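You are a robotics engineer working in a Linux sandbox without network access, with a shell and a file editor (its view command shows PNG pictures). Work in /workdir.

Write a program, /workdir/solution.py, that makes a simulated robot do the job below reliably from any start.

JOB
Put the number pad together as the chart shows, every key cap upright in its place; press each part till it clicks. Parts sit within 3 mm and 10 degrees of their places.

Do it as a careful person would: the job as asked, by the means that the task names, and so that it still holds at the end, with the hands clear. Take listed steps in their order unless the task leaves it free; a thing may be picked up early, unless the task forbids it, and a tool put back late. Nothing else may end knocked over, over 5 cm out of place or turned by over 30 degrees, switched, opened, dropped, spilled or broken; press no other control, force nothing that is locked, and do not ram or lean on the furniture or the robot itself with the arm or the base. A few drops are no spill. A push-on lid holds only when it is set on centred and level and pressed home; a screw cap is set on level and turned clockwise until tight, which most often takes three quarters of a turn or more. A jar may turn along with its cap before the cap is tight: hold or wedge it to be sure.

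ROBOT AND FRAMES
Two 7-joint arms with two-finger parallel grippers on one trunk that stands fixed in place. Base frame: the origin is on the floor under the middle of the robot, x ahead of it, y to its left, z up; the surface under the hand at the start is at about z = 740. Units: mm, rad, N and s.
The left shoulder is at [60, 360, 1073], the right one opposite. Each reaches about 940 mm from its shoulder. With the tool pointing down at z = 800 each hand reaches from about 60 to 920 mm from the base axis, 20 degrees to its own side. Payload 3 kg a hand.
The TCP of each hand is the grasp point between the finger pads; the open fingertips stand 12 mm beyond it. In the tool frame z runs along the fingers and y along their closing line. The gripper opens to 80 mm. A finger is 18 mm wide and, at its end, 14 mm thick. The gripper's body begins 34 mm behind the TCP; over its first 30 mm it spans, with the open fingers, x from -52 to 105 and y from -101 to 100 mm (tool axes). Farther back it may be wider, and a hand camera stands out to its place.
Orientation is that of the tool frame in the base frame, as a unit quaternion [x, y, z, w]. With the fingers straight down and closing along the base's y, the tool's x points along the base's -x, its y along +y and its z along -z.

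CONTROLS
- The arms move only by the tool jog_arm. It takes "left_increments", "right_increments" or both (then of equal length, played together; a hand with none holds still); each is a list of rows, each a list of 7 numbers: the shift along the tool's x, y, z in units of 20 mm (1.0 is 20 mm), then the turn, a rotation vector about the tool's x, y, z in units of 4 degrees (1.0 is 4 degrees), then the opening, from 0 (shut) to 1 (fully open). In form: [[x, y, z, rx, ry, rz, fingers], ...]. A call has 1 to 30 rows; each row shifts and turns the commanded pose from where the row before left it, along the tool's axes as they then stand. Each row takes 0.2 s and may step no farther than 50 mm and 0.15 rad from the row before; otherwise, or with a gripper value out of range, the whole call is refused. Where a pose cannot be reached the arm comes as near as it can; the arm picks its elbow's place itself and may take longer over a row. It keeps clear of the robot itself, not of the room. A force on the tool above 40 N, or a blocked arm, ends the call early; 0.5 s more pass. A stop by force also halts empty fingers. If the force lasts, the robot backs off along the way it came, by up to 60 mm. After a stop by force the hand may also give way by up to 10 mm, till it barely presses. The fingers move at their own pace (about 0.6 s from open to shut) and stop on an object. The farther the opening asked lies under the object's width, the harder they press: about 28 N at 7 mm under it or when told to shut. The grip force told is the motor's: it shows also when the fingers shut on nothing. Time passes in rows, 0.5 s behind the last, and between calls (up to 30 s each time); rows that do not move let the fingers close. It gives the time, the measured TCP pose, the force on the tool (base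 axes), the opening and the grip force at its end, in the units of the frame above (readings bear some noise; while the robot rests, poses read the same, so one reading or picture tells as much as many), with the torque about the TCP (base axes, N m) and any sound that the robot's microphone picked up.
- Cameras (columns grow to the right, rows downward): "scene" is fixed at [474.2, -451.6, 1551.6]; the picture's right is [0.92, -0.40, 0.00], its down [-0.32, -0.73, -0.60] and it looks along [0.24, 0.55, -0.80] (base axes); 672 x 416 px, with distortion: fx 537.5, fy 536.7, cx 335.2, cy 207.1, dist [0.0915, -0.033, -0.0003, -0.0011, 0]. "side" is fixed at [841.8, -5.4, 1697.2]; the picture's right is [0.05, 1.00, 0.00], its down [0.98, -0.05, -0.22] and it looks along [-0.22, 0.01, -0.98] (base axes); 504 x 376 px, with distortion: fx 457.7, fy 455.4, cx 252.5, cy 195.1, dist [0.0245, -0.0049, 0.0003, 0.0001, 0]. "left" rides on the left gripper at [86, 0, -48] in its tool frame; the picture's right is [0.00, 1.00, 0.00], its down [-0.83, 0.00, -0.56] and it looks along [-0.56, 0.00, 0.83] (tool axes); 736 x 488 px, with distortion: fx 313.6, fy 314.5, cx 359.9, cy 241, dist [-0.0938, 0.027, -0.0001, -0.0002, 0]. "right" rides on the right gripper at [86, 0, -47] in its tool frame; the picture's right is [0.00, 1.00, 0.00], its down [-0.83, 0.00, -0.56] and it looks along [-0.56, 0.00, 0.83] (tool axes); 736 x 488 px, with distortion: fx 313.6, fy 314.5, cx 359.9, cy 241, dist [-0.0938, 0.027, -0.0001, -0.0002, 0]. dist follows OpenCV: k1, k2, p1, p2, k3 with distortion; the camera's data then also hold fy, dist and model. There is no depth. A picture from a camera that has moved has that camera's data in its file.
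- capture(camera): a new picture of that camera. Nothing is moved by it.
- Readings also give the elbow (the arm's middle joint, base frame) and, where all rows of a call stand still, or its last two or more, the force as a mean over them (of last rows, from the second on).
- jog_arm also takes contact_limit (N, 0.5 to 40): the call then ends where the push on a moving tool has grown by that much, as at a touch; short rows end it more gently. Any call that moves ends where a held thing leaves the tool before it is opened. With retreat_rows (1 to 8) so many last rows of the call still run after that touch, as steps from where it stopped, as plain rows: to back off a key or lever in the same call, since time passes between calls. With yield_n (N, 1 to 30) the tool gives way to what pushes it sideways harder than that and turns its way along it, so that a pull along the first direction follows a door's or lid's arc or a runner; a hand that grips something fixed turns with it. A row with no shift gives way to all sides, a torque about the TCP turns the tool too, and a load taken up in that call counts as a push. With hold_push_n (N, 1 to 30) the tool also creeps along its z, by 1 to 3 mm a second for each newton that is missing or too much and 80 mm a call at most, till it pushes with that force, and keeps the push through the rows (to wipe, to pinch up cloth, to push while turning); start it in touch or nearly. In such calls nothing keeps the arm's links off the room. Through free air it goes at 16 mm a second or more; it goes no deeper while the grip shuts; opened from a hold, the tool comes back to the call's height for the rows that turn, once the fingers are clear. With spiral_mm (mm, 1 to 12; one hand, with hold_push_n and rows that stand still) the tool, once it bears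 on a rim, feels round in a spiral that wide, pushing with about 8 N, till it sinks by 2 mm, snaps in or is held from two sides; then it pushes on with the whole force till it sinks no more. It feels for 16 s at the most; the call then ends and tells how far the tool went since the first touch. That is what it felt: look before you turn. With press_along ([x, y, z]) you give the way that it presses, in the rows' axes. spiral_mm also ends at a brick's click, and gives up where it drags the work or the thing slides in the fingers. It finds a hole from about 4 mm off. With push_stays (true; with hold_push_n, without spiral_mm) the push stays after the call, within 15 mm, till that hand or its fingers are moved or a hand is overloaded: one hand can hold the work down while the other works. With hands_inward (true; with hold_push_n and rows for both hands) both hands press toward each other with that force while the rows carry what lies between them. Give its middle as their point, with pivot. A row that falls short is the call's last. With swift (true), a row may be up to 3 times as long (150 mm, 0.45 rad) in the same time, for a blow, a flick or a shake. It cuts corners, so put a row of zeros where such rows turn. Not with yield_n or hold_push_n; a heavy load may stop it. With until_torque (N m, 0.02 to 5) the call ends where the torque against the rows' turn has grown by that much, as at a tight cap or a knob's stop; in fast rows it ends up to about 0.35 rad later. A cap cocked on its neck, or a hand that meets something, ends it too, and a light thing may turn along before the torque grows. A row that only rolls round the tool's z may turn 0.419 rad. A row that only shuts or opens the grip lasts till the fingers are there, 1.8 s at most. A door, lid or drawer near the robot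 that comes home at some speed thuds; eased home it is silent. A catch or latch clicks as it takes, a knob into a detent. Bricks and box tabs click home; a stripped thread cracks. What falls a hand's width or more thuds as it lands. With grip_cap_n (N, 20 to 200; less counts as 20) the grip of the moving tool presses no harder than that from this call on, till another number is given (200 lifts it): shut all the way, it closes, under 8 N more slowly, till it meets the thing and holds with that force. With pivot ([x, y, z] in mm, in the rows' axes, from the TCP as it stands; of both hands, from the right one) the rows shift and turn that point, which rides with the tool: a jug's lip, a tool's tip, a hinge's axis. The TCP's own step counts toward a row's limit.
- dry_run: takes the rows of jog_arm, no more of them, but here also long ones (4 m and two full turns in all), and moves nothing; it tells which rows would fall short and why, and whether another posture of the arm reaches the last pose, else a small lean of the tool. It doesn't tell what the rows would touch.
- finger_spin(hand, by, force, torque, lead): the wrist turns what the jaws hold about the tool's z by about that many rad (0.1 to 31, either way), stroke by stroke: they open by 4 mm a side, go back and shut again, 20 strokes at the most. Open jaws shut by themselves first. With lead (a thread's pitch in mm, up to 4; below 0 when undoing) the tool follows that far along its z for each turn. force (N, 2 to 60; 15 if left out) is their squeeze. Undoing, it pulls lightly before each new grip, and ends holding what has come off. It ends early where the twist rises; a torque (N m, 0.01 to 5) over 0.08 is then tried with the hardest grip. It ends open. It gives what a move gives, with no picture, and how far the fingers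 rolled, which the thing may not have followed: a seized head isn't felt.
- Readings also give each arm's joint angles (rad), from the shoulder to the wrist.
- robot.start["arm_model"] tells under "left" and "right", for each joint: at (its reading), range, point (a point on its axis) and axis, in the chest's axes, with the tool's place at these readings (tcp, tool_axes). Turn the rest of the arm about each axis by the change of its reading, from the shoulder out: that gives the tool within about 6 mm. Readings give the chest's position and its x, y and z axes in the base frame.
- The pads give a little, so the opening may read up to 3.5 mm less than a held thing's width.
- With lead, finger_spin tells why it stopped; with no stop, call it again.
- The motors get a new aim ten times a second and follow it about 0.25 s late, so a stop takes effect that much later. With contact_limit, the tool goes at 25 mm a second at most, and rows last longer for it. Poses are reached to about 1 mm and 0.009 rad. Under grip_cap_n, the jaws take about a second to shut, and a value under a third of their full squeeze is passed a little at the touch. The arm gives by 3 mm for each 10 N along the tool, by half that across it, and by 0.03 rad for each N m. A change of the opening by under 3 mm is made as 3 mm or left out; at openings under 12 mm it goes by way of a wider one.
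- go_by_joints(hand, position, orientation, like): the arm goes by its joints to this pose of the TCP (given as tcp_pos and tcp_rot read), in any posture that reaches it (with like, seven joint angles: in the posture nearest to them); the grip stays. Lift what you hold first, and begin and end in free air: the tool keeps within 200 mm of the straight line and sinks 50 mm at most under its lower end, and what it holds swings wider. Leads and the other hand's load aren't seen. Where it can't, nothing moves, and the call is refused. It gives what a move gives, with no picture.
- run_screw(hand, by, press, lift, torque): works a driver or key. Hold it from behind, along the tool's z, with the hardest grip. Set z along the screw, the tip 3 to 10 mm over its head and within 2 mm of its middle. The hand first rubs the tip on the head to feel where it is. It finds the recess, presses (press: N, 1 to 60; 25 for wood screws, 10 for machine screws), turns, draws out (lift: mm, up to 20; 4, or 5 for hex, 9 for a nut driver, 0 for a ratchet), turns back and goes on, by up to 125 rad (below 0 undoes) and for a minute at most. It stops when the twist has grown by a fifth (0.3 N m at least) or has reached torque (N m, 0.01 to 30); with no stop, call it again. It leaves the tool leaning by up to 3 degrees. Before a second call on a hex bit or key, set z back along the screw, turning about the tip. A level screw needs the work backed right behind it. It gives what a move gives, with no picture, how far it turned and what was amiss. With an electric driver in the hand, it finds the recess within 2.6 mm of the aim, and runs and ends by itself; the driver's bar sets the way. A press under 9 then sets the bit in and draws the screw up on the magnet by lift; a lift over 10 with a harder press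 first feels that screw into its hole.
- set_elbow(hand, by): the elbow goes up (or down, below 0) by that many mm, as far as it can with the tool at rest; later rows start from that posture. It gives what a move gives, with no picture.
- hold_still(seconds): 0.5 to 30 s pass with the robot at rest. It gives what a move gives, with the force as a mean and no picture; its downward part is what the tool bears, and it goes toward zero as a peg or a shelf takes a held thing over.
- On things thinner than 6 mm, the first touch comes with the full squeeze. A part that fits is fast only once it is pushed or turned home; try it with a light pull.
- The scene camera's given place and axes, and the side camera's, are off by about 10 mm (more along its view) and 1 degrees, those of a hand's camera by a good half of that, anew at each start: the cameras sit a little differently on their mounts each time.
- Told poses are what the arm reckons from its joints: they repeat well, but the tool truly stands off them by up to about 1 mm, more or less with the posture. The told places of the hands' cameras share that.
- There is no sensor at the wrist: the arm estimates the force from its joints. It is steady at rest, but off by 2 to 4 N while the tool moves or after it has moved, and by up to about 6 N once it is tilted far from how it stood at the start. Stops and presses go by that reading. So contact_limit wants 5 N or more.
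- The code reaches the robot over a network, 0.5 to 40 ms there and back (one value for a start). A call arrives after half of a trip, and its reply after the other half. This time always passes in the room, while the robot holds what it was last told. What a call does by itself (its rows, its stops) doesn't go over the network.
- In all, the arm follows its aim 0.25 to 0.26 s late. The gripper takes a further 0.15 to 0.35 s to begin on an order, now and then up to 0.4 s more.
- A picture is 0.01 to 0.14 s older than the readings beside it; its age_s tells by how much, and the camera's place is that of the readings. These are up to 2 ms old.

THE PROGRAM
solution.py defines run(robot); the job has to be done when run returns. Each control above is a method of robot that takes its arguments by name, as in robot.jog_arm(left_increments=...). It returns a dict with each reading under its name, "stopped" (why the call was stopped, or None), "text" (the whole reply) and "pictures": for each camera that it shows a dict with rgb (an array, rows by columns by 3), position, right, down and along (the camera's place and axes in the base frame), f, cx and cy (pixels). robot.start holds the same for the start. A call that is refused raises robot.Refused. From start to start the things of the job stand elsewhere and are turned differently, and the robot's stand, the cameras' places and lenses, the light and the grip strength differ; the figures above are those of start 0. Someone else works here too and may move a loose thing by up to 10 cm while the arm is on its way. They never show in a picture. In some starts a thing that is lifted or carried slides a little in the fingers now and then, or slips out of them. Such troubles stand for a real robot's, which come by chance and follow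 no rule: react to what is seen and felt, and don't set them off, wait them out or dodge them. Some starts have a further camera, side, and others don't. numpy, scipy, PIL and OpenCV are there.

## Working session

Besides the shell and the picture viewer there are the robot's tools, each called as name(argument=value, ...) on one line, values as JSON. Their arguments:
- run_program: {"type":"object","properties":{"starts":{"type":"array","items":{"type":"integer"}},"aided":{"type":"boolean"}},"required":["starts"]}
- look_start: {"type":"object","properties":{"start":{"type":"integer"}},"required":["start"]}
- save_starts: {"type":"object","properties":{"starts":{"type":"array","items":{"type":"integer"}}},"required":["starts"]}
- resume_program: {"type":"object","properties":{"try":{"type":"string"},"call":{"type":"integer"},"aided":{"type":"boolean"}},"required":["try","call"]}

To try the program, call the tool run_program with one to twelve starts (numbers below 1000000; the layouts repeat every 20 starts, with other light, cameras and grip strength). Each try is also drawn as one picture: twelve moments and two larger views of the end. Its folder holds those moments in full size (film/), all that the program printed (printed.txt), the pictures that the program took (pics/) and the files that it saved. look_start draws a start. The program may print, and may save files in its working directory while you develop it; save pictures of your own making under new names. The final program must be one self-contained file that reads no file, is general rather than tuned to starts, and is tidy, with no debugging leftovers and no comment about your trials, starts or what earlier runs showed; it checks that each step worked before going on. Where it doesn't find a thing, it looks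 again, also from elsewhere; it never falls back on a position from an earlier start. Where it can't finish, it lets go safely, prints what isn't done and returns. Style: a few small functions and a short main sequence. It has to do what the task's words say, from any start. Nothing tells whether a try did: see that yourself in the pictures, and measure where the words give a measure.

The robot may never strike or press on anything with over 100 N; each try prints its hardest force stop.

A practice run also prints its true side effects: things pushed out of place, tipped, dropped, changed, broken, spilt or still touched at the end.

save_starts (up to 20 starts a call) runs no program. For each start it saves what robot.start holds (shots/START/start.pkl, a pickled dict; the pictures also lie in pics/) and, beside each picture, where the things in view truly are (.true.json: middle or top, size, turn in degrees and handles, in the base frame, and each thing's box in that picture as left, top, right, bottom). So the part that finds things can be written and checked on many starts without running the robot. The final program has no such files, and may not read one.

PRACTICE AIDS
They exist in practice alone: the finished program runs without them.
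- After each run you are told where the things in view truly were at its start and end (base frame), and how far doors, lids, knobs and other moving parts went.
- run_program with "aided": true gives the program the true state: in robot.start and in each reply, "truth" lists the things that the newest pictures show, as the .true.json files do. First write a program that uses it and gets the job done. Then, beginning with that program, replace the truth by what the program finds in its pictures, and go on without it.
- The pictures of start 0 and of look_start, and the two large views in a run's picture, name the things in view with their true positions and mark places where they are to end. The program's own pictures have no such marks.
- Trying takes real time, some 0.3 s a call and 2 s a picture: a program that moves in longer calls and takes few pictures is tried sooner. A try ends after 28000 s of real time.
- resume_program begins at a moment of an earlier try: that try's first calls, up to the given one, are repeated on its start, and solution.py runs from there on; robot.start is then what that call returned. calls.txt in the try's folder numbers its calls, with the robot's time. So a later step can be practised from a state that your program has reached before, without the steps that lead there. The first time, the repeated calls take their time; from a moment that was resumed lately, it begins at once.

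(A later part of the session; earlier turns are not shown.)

```bash
cd /workdir; sed -n 25,62p src/b_vision.py; cat src/b_wstray.py src/c_arm.py
```

```text
    """The logarithm of each pixel's colour over the mat's, which takes out the light's strength and cast."""
    smooth = cv2.GaussianBlur(view.rgb, (0, 0), 0.7) + 4
    return np.log(smooth / (np.median(smooth[green], axis=0) if green.any() else 90))


def islands(green, least):
    """The patches within the mat's outline that are not green."""
    patches = blobs(green, 2000)
    if not patches:
        return []
    hull = cv2.convexHull(pixels_of(patches[0]).astype(np.int32))
    inside = cv2.erode(cv2.fillConvexPoly(np.zeros(green.shape, np.uint8), hull, 1), np.ones((5, 5), np.uint8))
    return blobs((inside > 0) & ~green, least)


def pad_guesses(views, z):
    """Where the pad may be: the largest thing on the mat in each view, then the mat's middle."""
    things, middles = [], []
    for view in views:
        green = green_mask(view)
        for island in islands(green, 300)[:1]:
            things.append(view.on_plane(pixels_of(island)[::7], z).mean(axis=0))
        if green.any():
            middles.append(np.median(view.on_plane(pixels_of(green)[::50], z), axis=0))
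    return things + middles


def red_spots(view):
    """The middles of the small red patches in a picture."""
    red, green, blue = np.moveaxis(view.rgb, 2, 0)
    redness = red - np.maximum(green, blue)
    found = (redness > 16) & (green < 0.66 * red) & (green - blue < 0.22 * red) & (view.clear > 0)
    labels, _ = ndimage.label(found)
    spots = []
    for number, box in enumerate(ndimage.find_objects(labels), 1):
        box = tuple(slice(max(0, side.start - 2), side.stop + 2) for side in box)
        patch = labels[box] == number
        if 6 <= patch.sum() <= 700:


# ---------------------------------------------------------------- finding a part in any pose

GRID, GRID_MM = 460, 0.4        # cells across the surroundings of a spot, and their size
WINDOW = 66.0                   # how far from the spot a part is looked for


class Outlook:
    """What an eye should see of the world round a spot, drawn on the level plane through the spot."""

    def __init__(self, eye, spot, world):
        self.eye, self.spot = eye, spot
        steps = (np.arange(GRID) - GRID / 2) * GRID_MM
        self.points = spot + np.dstack([*np.meshgrid(steps, steps), np.zeros((GRID, GRID))])
        self.height = np.full((GRID, GRID), -np.inf, np.float32)
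        self.colour = np.full((GRID, GRID), LIGHT)
        for solid, pose in world.things:
            self.draw(solid, pose)

    def draw(self, solid, pose):
        corners = carry(pose, solid.corners)
        cells = self.cells(corners) if corners[:, 2].max() < self.eye[2] else np.array([0, GRID * (1 + 1j)])
        box = tuple(slice(*np.clip([side.min(), side.max() + 2], 0, GRID).astype(int)) for side in (cells.imag, cells.real))
        slopes = (self.points[box] - self.eye) @ pose[:3, :3] @ solid.normals.T + 1e-9
        shares = (solid.offsets - solid.normals @ carry(inverse(pose), self.eye)) / slopes
        enter = np.where(slopes < 0, shares, 0).max(axis=2)
        z = self.eye[2] + enter * (self.spot[2] - self.eye[2])
        hit = (enter < np.where(slopes > 0, shares, np.inf).min(axis=2)) & (z > self.height[box])
        self.height[box][hit], self.colour[box][hit] = z[hit], solid.colour

    def cells(self, points):
        """Where the eye sees points on the plane, as column + 1j * row."""
        rays = points - self.eye
        flat = (self.eye - self.spot)[:2] + rays[..., :2] * (self.spot[2] - self.eye[2]) / rays[..., 2:]
        return (flat @ [1, 1j] / GRID_MM + (GRID + 1) / 2 * (1 + 1j)).astype(np.complex64)


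def cell_index(cells):
    row, column = (np.clip(part, 0, GRID - 1).astype(np.int32) for part in (cells.imag, cells.real))
    return row * GRID + column


def blurred(image, mm):
    return cv2.GaussianBlur(image, (0, 0), mm / GRID_MM)


class Relief(Outlook):
    """The heights of the world round a spot: as they are, with each body a little thinner, and a little thicker."""

    def __init__(self, spot, world):
        super().__init__(spot + 1e5 * UP, spot, world)
        self.thin = cv2.erode(self.height, np.ones((7, 7), np.uint8))
        self.thick = cv2.dilate(self.height, np.ones((5, 5), np.uint8))

    def rise(self, points):
        """How far the points have to be raised to be clear of everything."""
        return float((self.thick.take(cell_index(self.cells(points))) - points[:, 2]).max())


class Evidence(Outlook):
    """An outlook with what a picture truly shows there: its edges, and how far it has each part's colour."""

    def __init__(self, view, spot, world):
        super().__init__(view.pose[:3, 3], spot, world)
        pixels = view.project(self.points)
        self.height[sample(view.clear, pixels, cv2.INTER_NEAREST, cv2.BORDER_CONSTANT) == 0] = np.inf
        self.height[[0, -1]] = self.height[:, [0, -1]] = np.inf
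        green = green_mask(view)
        shades, green = sample(shades_of(view, green), pixels), sample(green.astype(np.float32), pixels) > 0.5

        # An edge's direction is kept as a doubled angle, so that both of its senses count alike.
        rises = cv2.Sobel(shades, cv2.CV_32F, 1, 0) + 1j * cv2.Sobel(shades, cv2.CV_32F, 0, 1)
        edges = -np.sum(rises ** 2, axis=2)
        edges /= np.abs(edges) + 0.12
        self.rough = np.abs(edges)
        self.edges = [sum(unit * (blurred(part, mm) - 0.7 * blurred(part, 3.5 * mm)) * gain
                          for unit, part in ((1, edges.real.copy()), (1j, edges.imag.copy())))
                      for mm, gain in ((1.2, 2.2), (0.45, 1.5))]

        brightness, warmth = shades[..., 0], shades[..., 0] - shades[..., 2]
        looks = {LIGHT: np.minimum((brightness - 0.1) / 0.35, (warmth - 0.17) / 0.08),
                 DARK: np.minimum((0.4 - brightness) / 0.25, (warmth + 0.1) / 0.1),
                 BLUE: np.maximum((0.02 - warmth) / 0.1, (warmth - 0.6) / 0.3)}
        self.looks = {}
        for colour, look in looks.items():
            look = np.where(green, -1, np.clip(look, -1, 1))
            foreseen = cv2.dilate((self.colour == colour).astype(np.uint8), np.ones((5, 5), np.uint8)) > 0
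            self.looks[colour] = np.where(foreseen, np.minimum(look, 0.3), look) - 0.7 * self.rough


class Trials:
    """Judges many poses of a solid at once. Poses are given as rotations and places of its middle."""

    def __init__(self, solid, pictures, relief):
        self.solid, self.pictures, self.relief = solid, pictures, relief

        # Points along the edges and, a little inward, on the faces, each as a mix of the corners.
        corners = np.eye(len(solid.corners))
        shares = np.linspace(0.12, 0.88, 3 if solid.round else 5)[:, None]
        along = corners[solid.edges[:, :1]] * (1 - shares) + corners[solid.edges[:, 1:2]] * shares
        members = np.abs(solid.normals @ solid.corners.T - solid.offsets[:, None]) < 1e-6
        middles = members / members.sum(axis=1)[:, None]
        inward = 0.76 * along[:, None, ::2] + 0.24 * middles[solid.edges[:, 2:]][:, :, None]
        self.along, self.inward = (mix.reshape(-1, len(corners)).T.astype(np.float32) for mix in (along, inward))
        self.skin = np.hstack([self.along, self.inward, middles.T.astype(np.float32)])

    def corners(self, rotations, places):
        return (self.solid.corners - self.solid.middle) @ rotations.transpose(0, 2, 1) + places[:, None]

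    def grounded(self, rotations, places):
        """The places, raised or lowered so that the solid neither floats nor sinks into anything."""
        corners = self.corners(rotations, places)
        under, z = cell_index(self.relief.cells(corners) @ self.skin), corners[..., 2] @ self.skin
        least, most = ((ground.take(under) - z).max(axis=1) for ground in (self.relief.thin, self.relief.thick))
        return places + np.clip(0, least - 2.5, most + 2.5)[:, None] * UP

    def scores(self, rotations, places, fine):
        solid, shape = self.solid, (len(places), len(self.solid.edges))
        corners = self.corners(rotations, places)
        edge_z, face_z = (corners[..., 2].astype(np.float32) @ mix + 1.5 for mix in (self.along, self.inward))
        sums = np.zeros((4, len(places)))
        for picture in self.pictures:
            eye = ((picture.eye - places)[:, None] @ rotations)[:, 0] + solid.middle
            facing = ((eye @ solid.normals.T - solid.offsets) / np.linalg.norm(eye, axis=1)[:, None])[:, solid.edges[:, 2:]]
            cells = picture.cells(corners)
            runs = cells[:, solid.edges[:, 1]] - cells[:, solid.edges[:, 0]]
            lengths = np.abs(runs) + 1e-6
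            at = cell_index(cells @ self.along)
            edges = (picture.edges[fine].take(at) * (picture.height.take(at) < edge_z)).reshape(*shape, -1).mean(axis=2)
            edge_weights = lengths * np.array([0, 1, 0 if solid.round else 0.6])[(facing > 0).sum(axis=2)]
            at = cell_index(cells @ self.inward)
            looks = picture.looks[solid.colour].take(at) * (picture.height.take(at) < face_z)
            face_weights = lengths[..., None] * np.maximum(facing, 0)
            sums += [np.sum(edge_weights * (edges * np.conj(runs / lengths) ** 2).real, axis=1), edge_weights.sum(axis=1),
                     np.sum(face_weights * looks.reshape(*shape, 2, -1).mean(axis=3), axis=(1, 2)), face_weights.sum(axis=(1, 2))]
        return sums[0] / sums[1] + 0.5 * sums[2] / sums[3]

    def judge(self, rotations, places, fine=False):
        """The grounded places and the score of each pose."""
        batches = [slice(first, first + 1000) for first in range(0, len(places), 1000)]
        places = np.vstack([self.grounded(rotations[batch], places[batch]) for batch in batches])
        return places, np.hstack([self.scores(rotations[batch], places[batch], fine) for batch in batches])


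def resting_rotations(solid):
    """The solid on each face that it can rest on, in steps of yaw."""
    rests = [np.eye(3)] if solid.round else [turn(axis, degrees) for axis, degrees in (
        ("x", 0), ("x", 180), ("x", 98), ("y", 98))]
    return np.array([turn("z", yaw) @ rest for rest in rests for yaw in range(0, 360, 6)])


def locate(solid, pictures, relief):
    """The pose near the spot that the pictures bear out best, and its score.

    Poses are drawn at random, resting or tilted; the best are then shaken, less and less."""
    trials, random = Trials(solid, pictures, relief), np.random.default_rng(0)
    count = 20000 if solid.round else 150000
    rotations = random.choice(resting_rotations(solid), count)
    tilts = random.normal(size=(count, 3)) * random.choice([0, 0.4], (count, 1))
    rotations = Rotation.from_rotvec(tilts).as_matrix() @ rotations
    places = relief.spot + np.c_[random.uniform(-WINDOW, WINDOW, (count, 2)), np.full(count, -100)]
    places, scores = trials.judge(rotations, places)
    flips = np.array([np.eye(3)] * 12 + [turn(axis, degrees) for axis in "xyz" for degrees in (90, 180, 270)])
    for keep, shake in ((1000, 3.0), (500, 2.5), (250, 2.0), (120, 1.4), (60, 1.0), (30, 0.6), (10, 0.35), (4, 0.2)):
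        best = np.argsort(-scores)[:keep]
        rotations, places, tries = rotations[best], places[best], min(count // 15 // keep + 2, 200)
        for _ in range(3):
            steps = random.normal(size=(keep, tries, 6)) * shake * random.uniform(0.2, 1, (keep, tries, 1))
            turned = rotations[:, None] @ random.choice(flips, (keep, tries))
            steps[:, 0], turned[:, 0] = 0, rotations
            turned = Rotation.from_rotvec(steps[..., 3:].reshape(-1, 3) * 2 / solid.size.max()).as_matrix() @ turned.reshape(-1, 3, 3)
            moved, scores = trials.judge(turned, (places[:, None] + steps[..., :3]).reshape(-1, 3), shake < 1.2)
            best = scores.reshape(keep, tries).argmax(axis=1) + tries * np.arange(keep)
            rotations, places, scores = turned[best], moved[best], scores[best]
    best = np.argmax(scores)
    return frame(places[best] - rotations[best] @ solid.middle, rotations[best]), float(scores[best])


# ---------------------------------------------------------------- the arms

REACH = 709.0           # of the wrist's middle from the shoulder
TABLE_Z = 740.0
GRIP_N = 20
REST_JOINTS = [0.0, 0.25, 0.0, 1.95, 0.0, 0.8, 0.0]
BODY = np.array([*product((-38, 0, 38), np.linspace(-101, 101, 9), [-34]),
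                 *product((-52, 60, 82, 105), range(-28, 29, 14), [-34]), *product([-55], (-45, 0, 45), (-64, -100))])
SWEEP = np.array([turn("z", degrees) @ [110, 0, -34] for degrees in range(0, 360, 15)])     # of the body as it turns


class Trouble(Exception):
    """A step did not work as it should."""


class DeadEnd(Exception):
    """The job cannot go on."""


def hand_rotation(yaw=0.0, pitch=0.0, roll=0.0):
    """Fingers down, the camera toward the robot at yaw 0; pitch leans them away from the camera."""
    return turn("z", yaw) @ turn("y", -pitch) @ turn("x", roll) @ DOWN


def lowest(rotation, opening):
    """How far the hand reaches below the TCP, with some room to spare for its body."""
    tips = rectangle(FINGER_WIDTH, opening + 2 * FINGER_THICK, TIP)
    return max(np.max(tips @ -rotation[2]), np.max(BODY @ -rotation[2]) + 7)


class Arm:
    def __init__(self, robot, side):
        self.robot, self.side = robot, side
        self.sign = 1 if side == "left" else -1
        self.shoulder = np.array([60.0, 360.0 * self.sign, 1073.0])
        self.rest = frame([660, 380 * self.sign, 1010], DOWN)
        self.reading = robot.start
        self.aim, self.opening = self.pose, min(self.gap, 80.0)
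        self.mount = np.zeros(6)
        self.pad = None             # the pad's pose as this arm's camera and joints tell it
        self.chart = None           # the chart as a thing to keep clear of
        self.clicked = False

    @property
    def pose(self):
        return frame(self.reading[self.side + "_tcp_pos"],
                     Rotation.from_quat(self.reading[self.side + "_tcp_rot"]).as_matrix())

    @property
    def gap(self):
        return self.reading[self.side + "_finger_gap"]

    @property
    def holding(self):
        return self.opening == 0 and self.gap > 5 and self.reading[self.side + "_finger_force"] > 8

    @property
    def parked(self):
        return np.linalg.norm(self.pose[:3, 3] - self.rest[:3, 3]) < 10

    def split(self, pose):
        """A hand's rotation as its yaw, counted within the wrist's range, and the lean that is left."""
        rotation = pose[:3, :3] @ DOWN
        yaw = self.sign * ((self.sign * yaw_of(rotation) + 235) % 360 - 235)
        return np.array([yaw, *Rotation.from_matrix(turn("z", -yaw) @ rotation).as_rotvec(degrees=True)])

    def reaches(self, pose, beyond=0.0):
        axis = pose[:3, 2]
        wrist = pose[:3, 3] - 207 * axis - self.shoulder
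        across = np.linalg.norm(wrist - (wrist @ axis) * axis)
        twist = self.sign * (self.split(pose)[0] - np.degrees(np.arctan2(wrist[1], wrist[0])))
        outward = axis[:2] @ wrist[:2] / np.linalg.norm(wrist[:2])
        return np.hypot(wrist @ axis, across - 88) <= REACH + beyond and -185 < twist < 105 and outward < 0.75

    def remoteness(self, point):
        """A price on a point that is too far out for the hand to lean every way, or even to stand upright."""
        distance = np.linalg.norm((point - self.shoulder)[:2])
        return 0.4 * max(0, distance - 735) + 2 * max(0, distance - 815)

    def path(self, start, goal, step=35.0):
        """Poses from the start to the goal, a row apart."""
        first, last = self.split(start), self.split(goal)
        shift = goal[:3, 3] - start[:3, 3]
        count = int(np.ceil(max(1, np.linalg.norm(shift) / step, np.linalg.norm(last - first) / 7)))
        poses = [start]
        for share in np.arange(1, count + 1) / count:
            yaw, *lean = first + share * (last - first)
            poses.append(frame(start[:3, 3] + share * shift,
                               turn("z", yaw) @ Rotation.from_rotvec(lean, degrees=True).as_matrix() @ DOWN))
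        return poses

    def rows(self, start, goal, step):
        poses = np.array(self.path(start, goal, step))
        return [[*change[:3, 3] / 20, *Rotation.from_matrix(change[:3, :3]).as_rotvec(degrees=True) / 4]
                for change in inverse(poses[:-1]) @ poses[1:]]

    def move(self, goal=None, opening=None, step=35.0, rest=0, free=True, **options):
        """Moves straight to the goal; gives the reason of a stop, or None.

        In free air the way is reckoned from the measured pose, which takes up the arm's lag; in
        touch it is reckoned from the pose last asked for."""
        self.opening = self.opening if opening is None else opening
        rows = [] if goal is None else self.rows(self.pose if free else self.aim, goal, step)
        rows = [[float(value) for value in (*row, self.opening / 80)] for row in rows + [[0] * 6] * rest]
        self.aim = self.aim if goal is None else goal
        for first in range(0, len(rows), 30):
            held = self.holding
            self.take_in(self.robot.jog_arm(**{self.side + "_increments": rows[first:first + 30]},
                                            grip_cap_n=GRIP_N, **options))
            note(self, goal)  # dev
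            stop = self.reading["stopped"]
            self.aim = self.pose if stop else self.aim
            if "left the tool" in (stop or "") or (held and self.gap < 3):
                raise Trouble("it slipped out of the fingers")
            if stop:
                return stop
        return None

    def take_in(self, reading):
        self.reading = reading
        self.clicked |= any("snap" in line or "click" in line
                            for line in reading["text"].splitlines() if line.startswith("heard"))

    def go(self, goal, opening=None, step=35.0, rest=0):
        """Moves through free air and checks the arrival."""
        for _ in range(2):
            if self.move(goal, opening, step, rest):
                raise Trouble(f"the {self.side} hand was stopped on its way")
            if np.linalg.norm(self.pose[:3, 3] - goal[:3, 3]) < 4:
                return
            self.bend_elbow()
        raise Trouble(f"the {self.side} hand did not get to {np.round(goal[:3, 3])}")

    def swing(self, goal, joints):
        """Goes to the goal by the joints, in the posture nearest to the given one."""
        with suppress(self.robot.Refused):
            self.take_in(self.robot.go_by_joints(hand=self.side, position=goal[:3, 3].tolist(), like=joints,
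                                                 orientation=Rotation.from_matrix(goal[:3, :3]).as_quat().tolist()))
            note(self, goal)  # dev
        self.aim = self.pose

    def bend_elbow(self):
        """Brings the arm back if it is at full stretch, where it no longer follows rows."""
        joints = list(self.reading[self.side + "_joint angles"])
        event("not there", np.round(joints, 2))  # dev
        if joints[3] < 0.55:
            joints[1], joints[3] = joints[1] - 0.4, 0.9
            self.swing(shifted(self.pose, [-12, 6 * self.sign, 15]), joints)

    def travel(self, goal, clear_z, opening=None, rest=0):
        """Goes to the goal with the fingertips above clear_z on the way."""
        opening = self.opening if opening is None else opening
        least = clear_z + max(lowest(pose[:3, :3], max(opening, self.gap)) for pose in (self.pose, goal))
        if self.pose[2, 3] < least - 3:
            self.move(shifted(self.aim, (least - self.aim[2, 3]) * UP), free=False)
        over = shifted(goal, max(least - goal[2, 3], 0) * UP)
        if not all(self.reaches(pose, 5) for pose in self.path(self.pose, over)[1:-1]):
            event("detour")  # dev
            for pose in (self.pose, over):
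                self.go(shifted(pose, (self.shoulder - pose[:3, 3]) * [0.1, 0.1, 0]), opening)
        if goal[2, 3] < least - 3:
            self.go(over, opening)
        self.go(goal, opening, rest=rest)

    def look(self):
        """A picture from the hand's camera, taken once the arm has come to rest."""
        self.move(rest=2)
        picture = self.robot.capture(camera=self.side)["pictures"][self.side]
        view = View(picture, self.mount, self.pose, self.gap)
        keep(self, picture, view)  # dev
        return view

    def viewpoint(self, target, distance, yaw, pitch):
        """A pose from which the camera sees the target clear of the fingers, leaning as reach and chart need."""
        for extra, roll in sorted(product(range(0, 41, 4), range(-24, 25, 4)), key=lambda lean: np.hypot(*lean)):
            rotation = hand_rotation(yaw, pitch + extra, roll)
            pose = frame(target - rotation @ (CAMERA_AT + distance * np.array([-0.42, 0, 0.907])), rotation)
            if self.reaches(pose) and (self.chart is None or self.chart.room(carry(pose, SWEEP)) > 8):
                return pose
        raise Trouble(f"the {self.side} camera cannot get over {np.round(target)}")

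    def park(self):
        """Takes the arm out of the way and unwinds its shoulder."""
        if not self.parked:
            with suppress(Trouble):
                self.travel(self.rest, TABLE_Z + 70)
            if self.pose[2, 3] > TABLE_Z + 150:
                self.swing(self.rest, REST_JOINTS)
        if not self.parked:
            raise Trouble(f"the {self.side} arm did not get out of the way")
```

```bash
cd /workdir; cat src/d_setup.py src/e_bench.py src/f_handling.py src/y_dev.py src/z_run.py
```

```text
# ---------------------------------------------------------------- getting to know the workplace

def over_pad(arm):
    """The height above which the fingertips clear everything on the pad."""
    return (TABLE_Z + 25 if arm.pad is None else arm.pad[2, 3]) + 46


def look_at(arm, target, distance, yaw=0.0, pitch=0.0, opening=80):
    goal = arm.viewpoint(np.asarray(target, float), distance, yaw, pitch)
    rise = over_pad(arm) + lowest(goal[:3, :3], opening) - goal[2, 3]
    arm.travel(shifted(goal, max(rise, 0) * UP), over_pad(arm), opening, rest=1)
    return arm.look()


def find_pad(arm, guesses):
    """Looks at each guess, then around them, till the pad's stems show."""
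    z = TABLE_Z + 10 + STEM_Z
    around = [np.mean(guesses, axis=0) + [dx, dy, 0] for dx, dy in product((0, -120, 120), (0, 180, -180))]
    for guess in [*guesses, *around]:
        try:
            view = look_at(arm, [*guess[:2], z], 190)
        except Trouble:
            continue
        stems = match_stems(view, z)
        if stems:
            return view, *stems
    raise Trouble("the pad was not found")


def feel_mat(arm, views):
    """The mat's height, felt with the shut fingers on a bare spot beside the pad."""
    greens = [green_mask(view).astype(np.uint8) for view in views]
    patch = np.array([(x, y, 0) for x, y in product(range(-14, 15, 4), range(-18, 19, 4))])
    spots = [carry(arm.pad, [x, y, 0]) for x, y in sorted(product(range(-100, 100, 5), range(-150, 151, 5)),
                                                          key=lambda xy: np.hypot(*xy))]
    bare = [spot for spot in spots if arm.reaches(frame(spot + 40 * UP, DOWN)) and np.any(
        [sample(green, view.project(spot + patch), cv2.INTER_NEAREST, cv2.BORDER_CONSTANT)
         for view, green in zip(views, greens)], axis=0).all()]
    for spot in bare[:40:10]:
        arm.travel(frame(spot + (TIP + 14) * UP, DOWN), over_pad(arm), opening=0)
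        arm.move(frame(spot + (TIP - 8) * UP, DOWN), step=2, contact_limit=7)
        z, touched = arm.pose[2, 3] - TIP, arm.reading["stopped"]
        arm.move(shifted(arm.aim, 20 * UP), free=False)
        if touched and abs(z - spot[2]) < 6:
            return z
    raise Trouble("the mat could not be felt")


def calibrate(arm, guesses):
    """Learns where the hand's camera truly sits and where the pad is, from several views of the stems."""
    sightings = [find_pad(arm, guesses)]
    z = TABLE_Z + 10 + STEM_Z
    arm.pad = rough_pad(*sightings[0], z)
    for yaw, pitch, distance in ((0, 0, 145), (35, 0, 160), (0, 28, 175), (-45, 0, 155), (-90, 0, 150),
                                 (-90, 25, 175)):
        view = look_at(arm, carry(arm.pad, [0, 0, STEM_Z]), distance, arm.sign * yaw, pitch)
        stems = match_stems(view, z)
        if stems:
            sightings.append((view, *stems))
    if len(sightings) < 5:
        raise Trouble(f"the {arm.side} camera saw the stems too seldom")
    arm.mount, arm.pad, misfit = fit_mount(sightings, arm.pad)
    say("free fit", arm.side, arm.mount[:3], np.degrees(arm.mount[3:]), arm.pad[:3, 3], misfit)  # dev
    for view, _, _ in sightings:
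        view.pose = nudged(view.told, arm.mount)
    mat_z = feel_mat(arm, [view for view, _, _ in sightings[::3]])
    arm.mount, arm.pad, misfit = fit_mount(sightings, arm.pad, mat_z)
    say("felt fit", arm.side, arm.mount[:3], np.degrees(arm.mount[3:]), arm.pad[:3, 3], yaw_of(arm.pad), misfit)  # dev
    if misfit > 1.5:
        raise Trouble(f"the {arm.side} camera's views of the stems do not agree")


def find_chart(arm):
    """Looks along the far side of the pad for the chart and reads it; None if this arm does not see it."""
    for side, ahead, height in product((120, 0, 240), (90, 40), (200, 240)):
        goal = frame(carry(arm.pad, [ahead, side * arm.sign, height]), hand_rotation(yaw_of(arm.pad), 28))
        if arm.reaches(goal):
            arm.travel(goal, over_pad(arm), 80, rest=1)
            chart = read_chart(arm.look())
            if chart:
                return chart
    return None


class Bench:
    """What is known of the work: the chart, the mat, the loose parts and the places that are filled."""

    def __init__(self, robot):
        self.arms = Arm(robot, "right"), Arm(robot, "left")
        self.busy = self.arms[0]
        self.prints = self.chart = None
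        self.outline = np.zeros((1, 2), np.float32)     # of the mat, in the pad's frame
        self.loose, self.strays, self.filled = [], [], []
        self.last_at = None         # where a part was last seen or held
        self.failures = []          # where rescues have not got their part
        self.doubts = 0             # how often a picture has made the hand put the present part back

    def make_way_for(self, arm):
        self.busy = arm
        for other in self.arms:
            if other is not arm:
                other.park()

    def arm_near(self, point):
        return self.arms[int(point[1] > self.arms[0].pad[1, 3])]

    def failures_at(self, point):
        return sum(np.linalg.norm(point - failure) < 6 for failure in self.failures)

    def doubt(self, complaint):
        """Objects to how a hold looks, but not time after time: in poor light a sound one may look wrong."""
        self.doubts += 1
        if self.doubts <= 3:
            raise Trouble(complaint)

    def update(self, arm, view):
        """Takes in the parts that a view shows, and forgets those in whose place it shows bare mat."""
        self.loose = [part for part in self.loose if not shows_mat(view, [part.middle])[0]]
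        for seen in find_parts(view, arm.pad, self.prints):
            known = [part for part in self.loose if apart(part.pose, seen.pose) < 12]
            if not any(part.solid is seen.solid and part.sharpness > 1.3 * seen.sharpness
                       and apart(part.pose, seen.pose) < 4 for part in known):
                self.loose = [part for part in self.loose if part not in known] + [seen]

    def extend_mat(self, arm, view):
        for patch in blobs(green_mask(view), 20000)[:1]:
            points = view.on_plane(pixels_of(patch)[::11], arm.pad[2, 3])
            points = carry(inverse(arm.pad), points[np.linalg.norm(points - view.pose[:3, 3], axis=1) < 240])
            self.outline = cv2.convexHull(np.vstack([self.outline, points[:, :2]]).astype(np.float32))[:, 0]

    def survey(self, arm, yaw=0.0):
        """Looks over the arm's half of the mat."""
        self.make_way_for(arm)
        TAG[0] = "survey"  # dev
        for x in (-55, 0, 60, 120):
            view = look_at(arm, carry(arm.pad, [x, 165 * arm.sign, 5]), 140, arm.sign * yaw)
            self.extend_mat(arm, view)
            self.update(arm, view)

    def assignment(self):
        """For each open place whose part is known: that part, and its pose turned the way it belongs."""
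        places = [place for place in PLACES if place not in self.filled]
        misfits, poses = np.ones((len(places), len(self.loose))), {}
        for (i, place), (j, part) in product(enumerate(places), enumerate(self.loose)):
            if place.seat in (part.readings or ()):
                misfits[i, j], poses[i, j] = part.readings[place.seat]
            elif place.solid is part.solid and not place.seat:
                turned = part.solid is COVER and part.pose[0, 0] < 0
                misfits[i, j], poses[i, j] = 0, part.pose @ level((0, 0, 0), 180 * turned)
        return {places[i]: (self.loose[j], poses[i, j])
                for i, j in zip(*linear_sum_assignment(np.minimum(misfits, 0.25))) if misfits[i, j] < 0.25}

    def missing(self):
        """The open places whose part is not known to stand on the mat."""
        known = self.assignment()
        return [place for place in PLACES if place not in self.filled and place not in known]

    def mat(self, pad):
        middle, (length, width), yaw = cv2.minAreaRect(self.outline)
        return block(0, 0, length, width, 0, -MAT_THICK, GREEN), pad @ level((*middle, 0), yaw)

    def inland(self, pad, points):
        """How far the points are, at the least, from the mat's edge; below 0 off the mat."""
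        solid, pose = self.mat(pad)
        return np.min(solid.size[:2] / 2 - np.abs(carry(inverse(pose), points)[..., :2]))

    def seated(self, pad):
        return [(place.solid, pad @ place.pose) for place in self.filled]

    def follow_pad(self, view, near, *hiding):
        """The pad's pose as the view shows it. If it has been shifted, both arms take note of that."""
        known = self.busy.pad
        bare = [place.seat for place in PLACES if place.seat and place not in self.filled]
        seen = track_pad(view, known, near, bare, World([(TABLE, known), *self.seated(known), *hiding]))
        say("pad shift", (seen - known)[:2, 3])  # dev
        for arm in self.arms if apart(seen, known) > 0.9 else []:
            arm.pad = shifted(arm.pad, 0.4 * (seen - known)[:3, 3])
        return seen

    def obstacles(self, pad, but=None):
        """All that stands on the mat and the table."""
        return World([(CHART, self.chart), *((solid, pad) for solid in PAD_BLOCKS), *self.seated(pad),
                      *((part.solid, part.pose) for part in self.loose + self.strays if part is not but)])

    def world(self, pad, but=None):
        return World([(TABLE, pad), self.mat(pad), *self.obstacles(pad, but).things])


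# ---------------------------------------------------------------- holding a part

TIP_LIFT = 0.9          # of the fingertips over what lies under them when they take a part


@dataclass
class Grip:
    arm: Arm
    hand: np.ndarray    # the hand's pose in the part's frame
    width: float
    opening: float

    def holds(self):
        return -3.5 < self.arm.gap - self.width < 1


def finger_points(width, opening, heights=(0, 6)):
    """Points of the space that the fingers take as they shut, at such heights over their tips."""
    points = np.array([(x, y, TIP - height) for height in heights for x in np.linspace(-9, 9, 5) for y in np.linspace(
        width / 2 + 1.5, opening / 2 + FINGER_THICK + 0.45 * max(height - 10, 0), 5)])
    return np.vstack([points, points * [1, -1, 1]])


def awkward(arm, hand, easiest=-45):
    """A price on a hand's yaw."""
    return abs(arm.sign * arm.split(hand)[0] - easiest) / 30


def shut_on(arm, goal):
    """Lowers the open fingers to the goal and shuts them."""
    arm.go(shifted(goal, 17 * UP), rest=1)
    if not arm.move(shifted(goal, 4 * UP), step=4, contact_limit=10):
        arm.move(goal, step=2, contact_limit=10)
    if arm.pose[2, 3] > goal[2, 3] + 1.5:
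        raise Trouble("the fingers met something on the way down")
    arm.move(opening=0, rest=5)


def let_go(arm):
    """Opens the fingers a little and lifts them clear."""
    arm.move(opening=min(arm.gap + 5.5, 80), rest=4)
    arm.move(shifted(arm.aim, max(over_pad(arm) + TIP - arm.aim[2, 3], 0) * UP), step=12, free=False)


def set_down(arm, goal, clear_z):
    """Carries what the hand holds over the goal, lowers it till it touches and lets it go."""
    arm.travel(shifted(goal, 17 * UP), clear_z)
    arm.move(shifted(goal, -6 * UP), step=2, contact_limit=6)
    let_go(arm)


@contextmanager
def taking(bench, arm, goal):
    """If taking a part at the goal or carrying it goes wrong, it is set back there and the hand is freed."""
    bench.last_at = goal[:3, 3]
    try:
        yield
    except Trouble:
        if arm.holding and arm.pose[2, 3] > goal[2, 3] + 3:
            event("put back")  # dev
            with suppress(Trouble):
                set_down(arm, goal, over_pad(arm))
        bench.last_at = arm.pose[:3, 3]
        let_go(arm)
        raise
    bench.last_at = arm.pose[:3, 3]


# ---------------------------------------------------------------- development only
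import pickle
LOG = []
np.set_printoptions(suppress=True, precision=2, linewidth=200)
TAG = ['']
CUR = ['']
TRACE = []
def say(*a): TRACE.append(' '.join(str(x) for x in a))
def event(*a):
    say('EVENT', CUR[0], *a); print(CUR[0], '#%d' % (len(LOG) - 1), *a)
def note(arm, goal):
    r = arm.reading
    extra = [l for l in r['text'].split('\n') if l.startswith('heard')]
    err = '' if goal is None else np.round(arm.pose[:3, 3] - goal[:3, 3], 1)
    say('   .', arm.side[0], r[arm.side + '_tcp_pos'], np.round(arm.split(arm.pose)[:3]), 'err', err, 'F', r[arm.side + '_force'], 'gap', arm.gap,
          r[arm.side + '_finger_force'], 't', r['time_s'], 'q', np.round(r[arm.side + '_joint angles'], 1), (r['stopped'] or '')[:160], *extra)
def keep(arm, picture, view):
    small = {k: v for k, v in picture.items() if k != 'rgb'}
    LOG.append(dict(side=arm.side, picture=small, png=cv2.imencode('.png', picture['rgb'])[1], tool=view.tool, gap=arm.gap,
                    mount=arm.mount.copy(), pad=None if arm.pad is None else arm.pad.copy(), t=arm.reading['time_s'], tag=TAG[0]))
    say('   # picture', len(LOG) - 1, TAG[0])
def dump():
    pickle.dump(LOG, open('log.pkl', 'wb')); open('trace.txt', 'w').write('\n'.join(TRACE))
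NAMES=dict(zip([(0,0),(0,1),(0,2),(0,3),(1,0),(1,1),(1,2),(1.5,3),(2,0),(2,1),(2,2),(3,0),(3,1),(3,2),(3.5,3),(4,0.5),(4,2)],'Num / * - 7 8 9 + 4 5 6 1 2 3 Ent 0 .'.split()))
def nm(place): return NAMES.get(place.seat, place.name[4:])
def brief(pose): return np.round([*pose[:3, 3], yaw_of(pose), np.degrees(np.arccos(np.clip(pose[2, 2], -1, 1)))], 2)
SOLIDS = [CAPS[1, 1], CAPS[2, 1], CAPS[1, 2], CELL, COVER]
DROPS = {}
def dev_drop(bench, arm, place, home, hand):
    """Practice only: lets the part fall at a given spot, to try the recovery."""
    if DROPS.get(nm(place)):
        where = DROPS[nm(place)].pop(0); event("drop", np.round(where))
        goal = shifted(home, (HOVER_Z - place.pose[2, 3]) * UP + [where[0], where[1], where[4]]) @ hand
        goal = frame(goal[:3, 3], goal[:3, :3] @ turn("y", where[2]) @ turn("x", where[3]))
        arm.travel(goal, over_pad(arm))
        arm.move(opening=min(80, arm.gap + 12), rest=4)
        raise Trouble("dropped on purpose")
def dev_setup(robot): pass


# ---------------------------------------------------------------- the job

def get_ready(bench, robot):
    """Sets up both cameras, reads the chart and finds the parts."""
    guesses = pad_guesses([View(picture) for picture in robot.start["pictures"].values()], TABLE_Z + 20)
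    bench.busy.park()
    for arm in bench.arms:
        bench.make_way_for(arm)
        TAG[0] = "cal"  # dev
        calibrate(arm, guesses)
        guesses = [arm.pad[:3, 3], *guesses]
        if bench.prints is None:
            TAG[0] = "chart"  # dev
            bench.prints, bench.chart = find_chart(arm) or (None, None)
        if bench.prints is not None:
            for each in bench.arms:
                each.chart = World([(CHART, bench.chart)])
            bench.survey(arm)
    if bench.prints is None:
        raise Trouble("the chart was not found")
    say("chart", bench.chart[:3, 2:].T, "mat", cv2.minAreaRect(bench.outline))  # dev


def inspect(bench):
    """The places, of those that show, whose part is seen from no side to sit as it should."""
    arm, doubtful = bench.busy, PLACES[1:]
    TAG[0] = "final"  # dev
    for x, yaw in ((-15, 0), (40, 0), (10, -90)):
        if doubtful:
            view = look_at(arm, carry(arm.pad, [x, 0, 31]), 150, arm.sign * yaw)
            doubtful = [place for place in doubtful if not lies_in_place(view, place, arm.pad @ place.pose, bench.prints)]
    return doubtful


def run(robot):
    bench = Bench(robot)
    dev_setup(robot)  # dev
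    try:
        get_ready(bench, robot)
        for place in PLACES:
            CUR[0] = nm(place)  # dev
            fit(bench, place)
            say("OK", nm(place), bench.busy.reading["time_s"])  # dev
        undone = inspect(bench)
    except (Trouble, DeadEnd, robot.Refused) as trouble:
        print(f"Stopped: {trouble}.")
        undone = [place for place in PLACES if place not in bench.filled]
    except BaseException:  # dev
        dump()  # dev
        raise  # dev
    for arm in sorted(bench.arms, key=lambda arm: arm is not bench.busy):
        with suppress(Trouble, robot.Refused):
            arm.park()
    print("Not done: " + "; ".join(place.name for place in undone) if undone else "The number pad is together.") if len(undone) < 3 else print("undone", len(undone))  # dev2
    print("end", max(arm.reading["time_s"] for arm in bench.arms)); dump()  # dev
```

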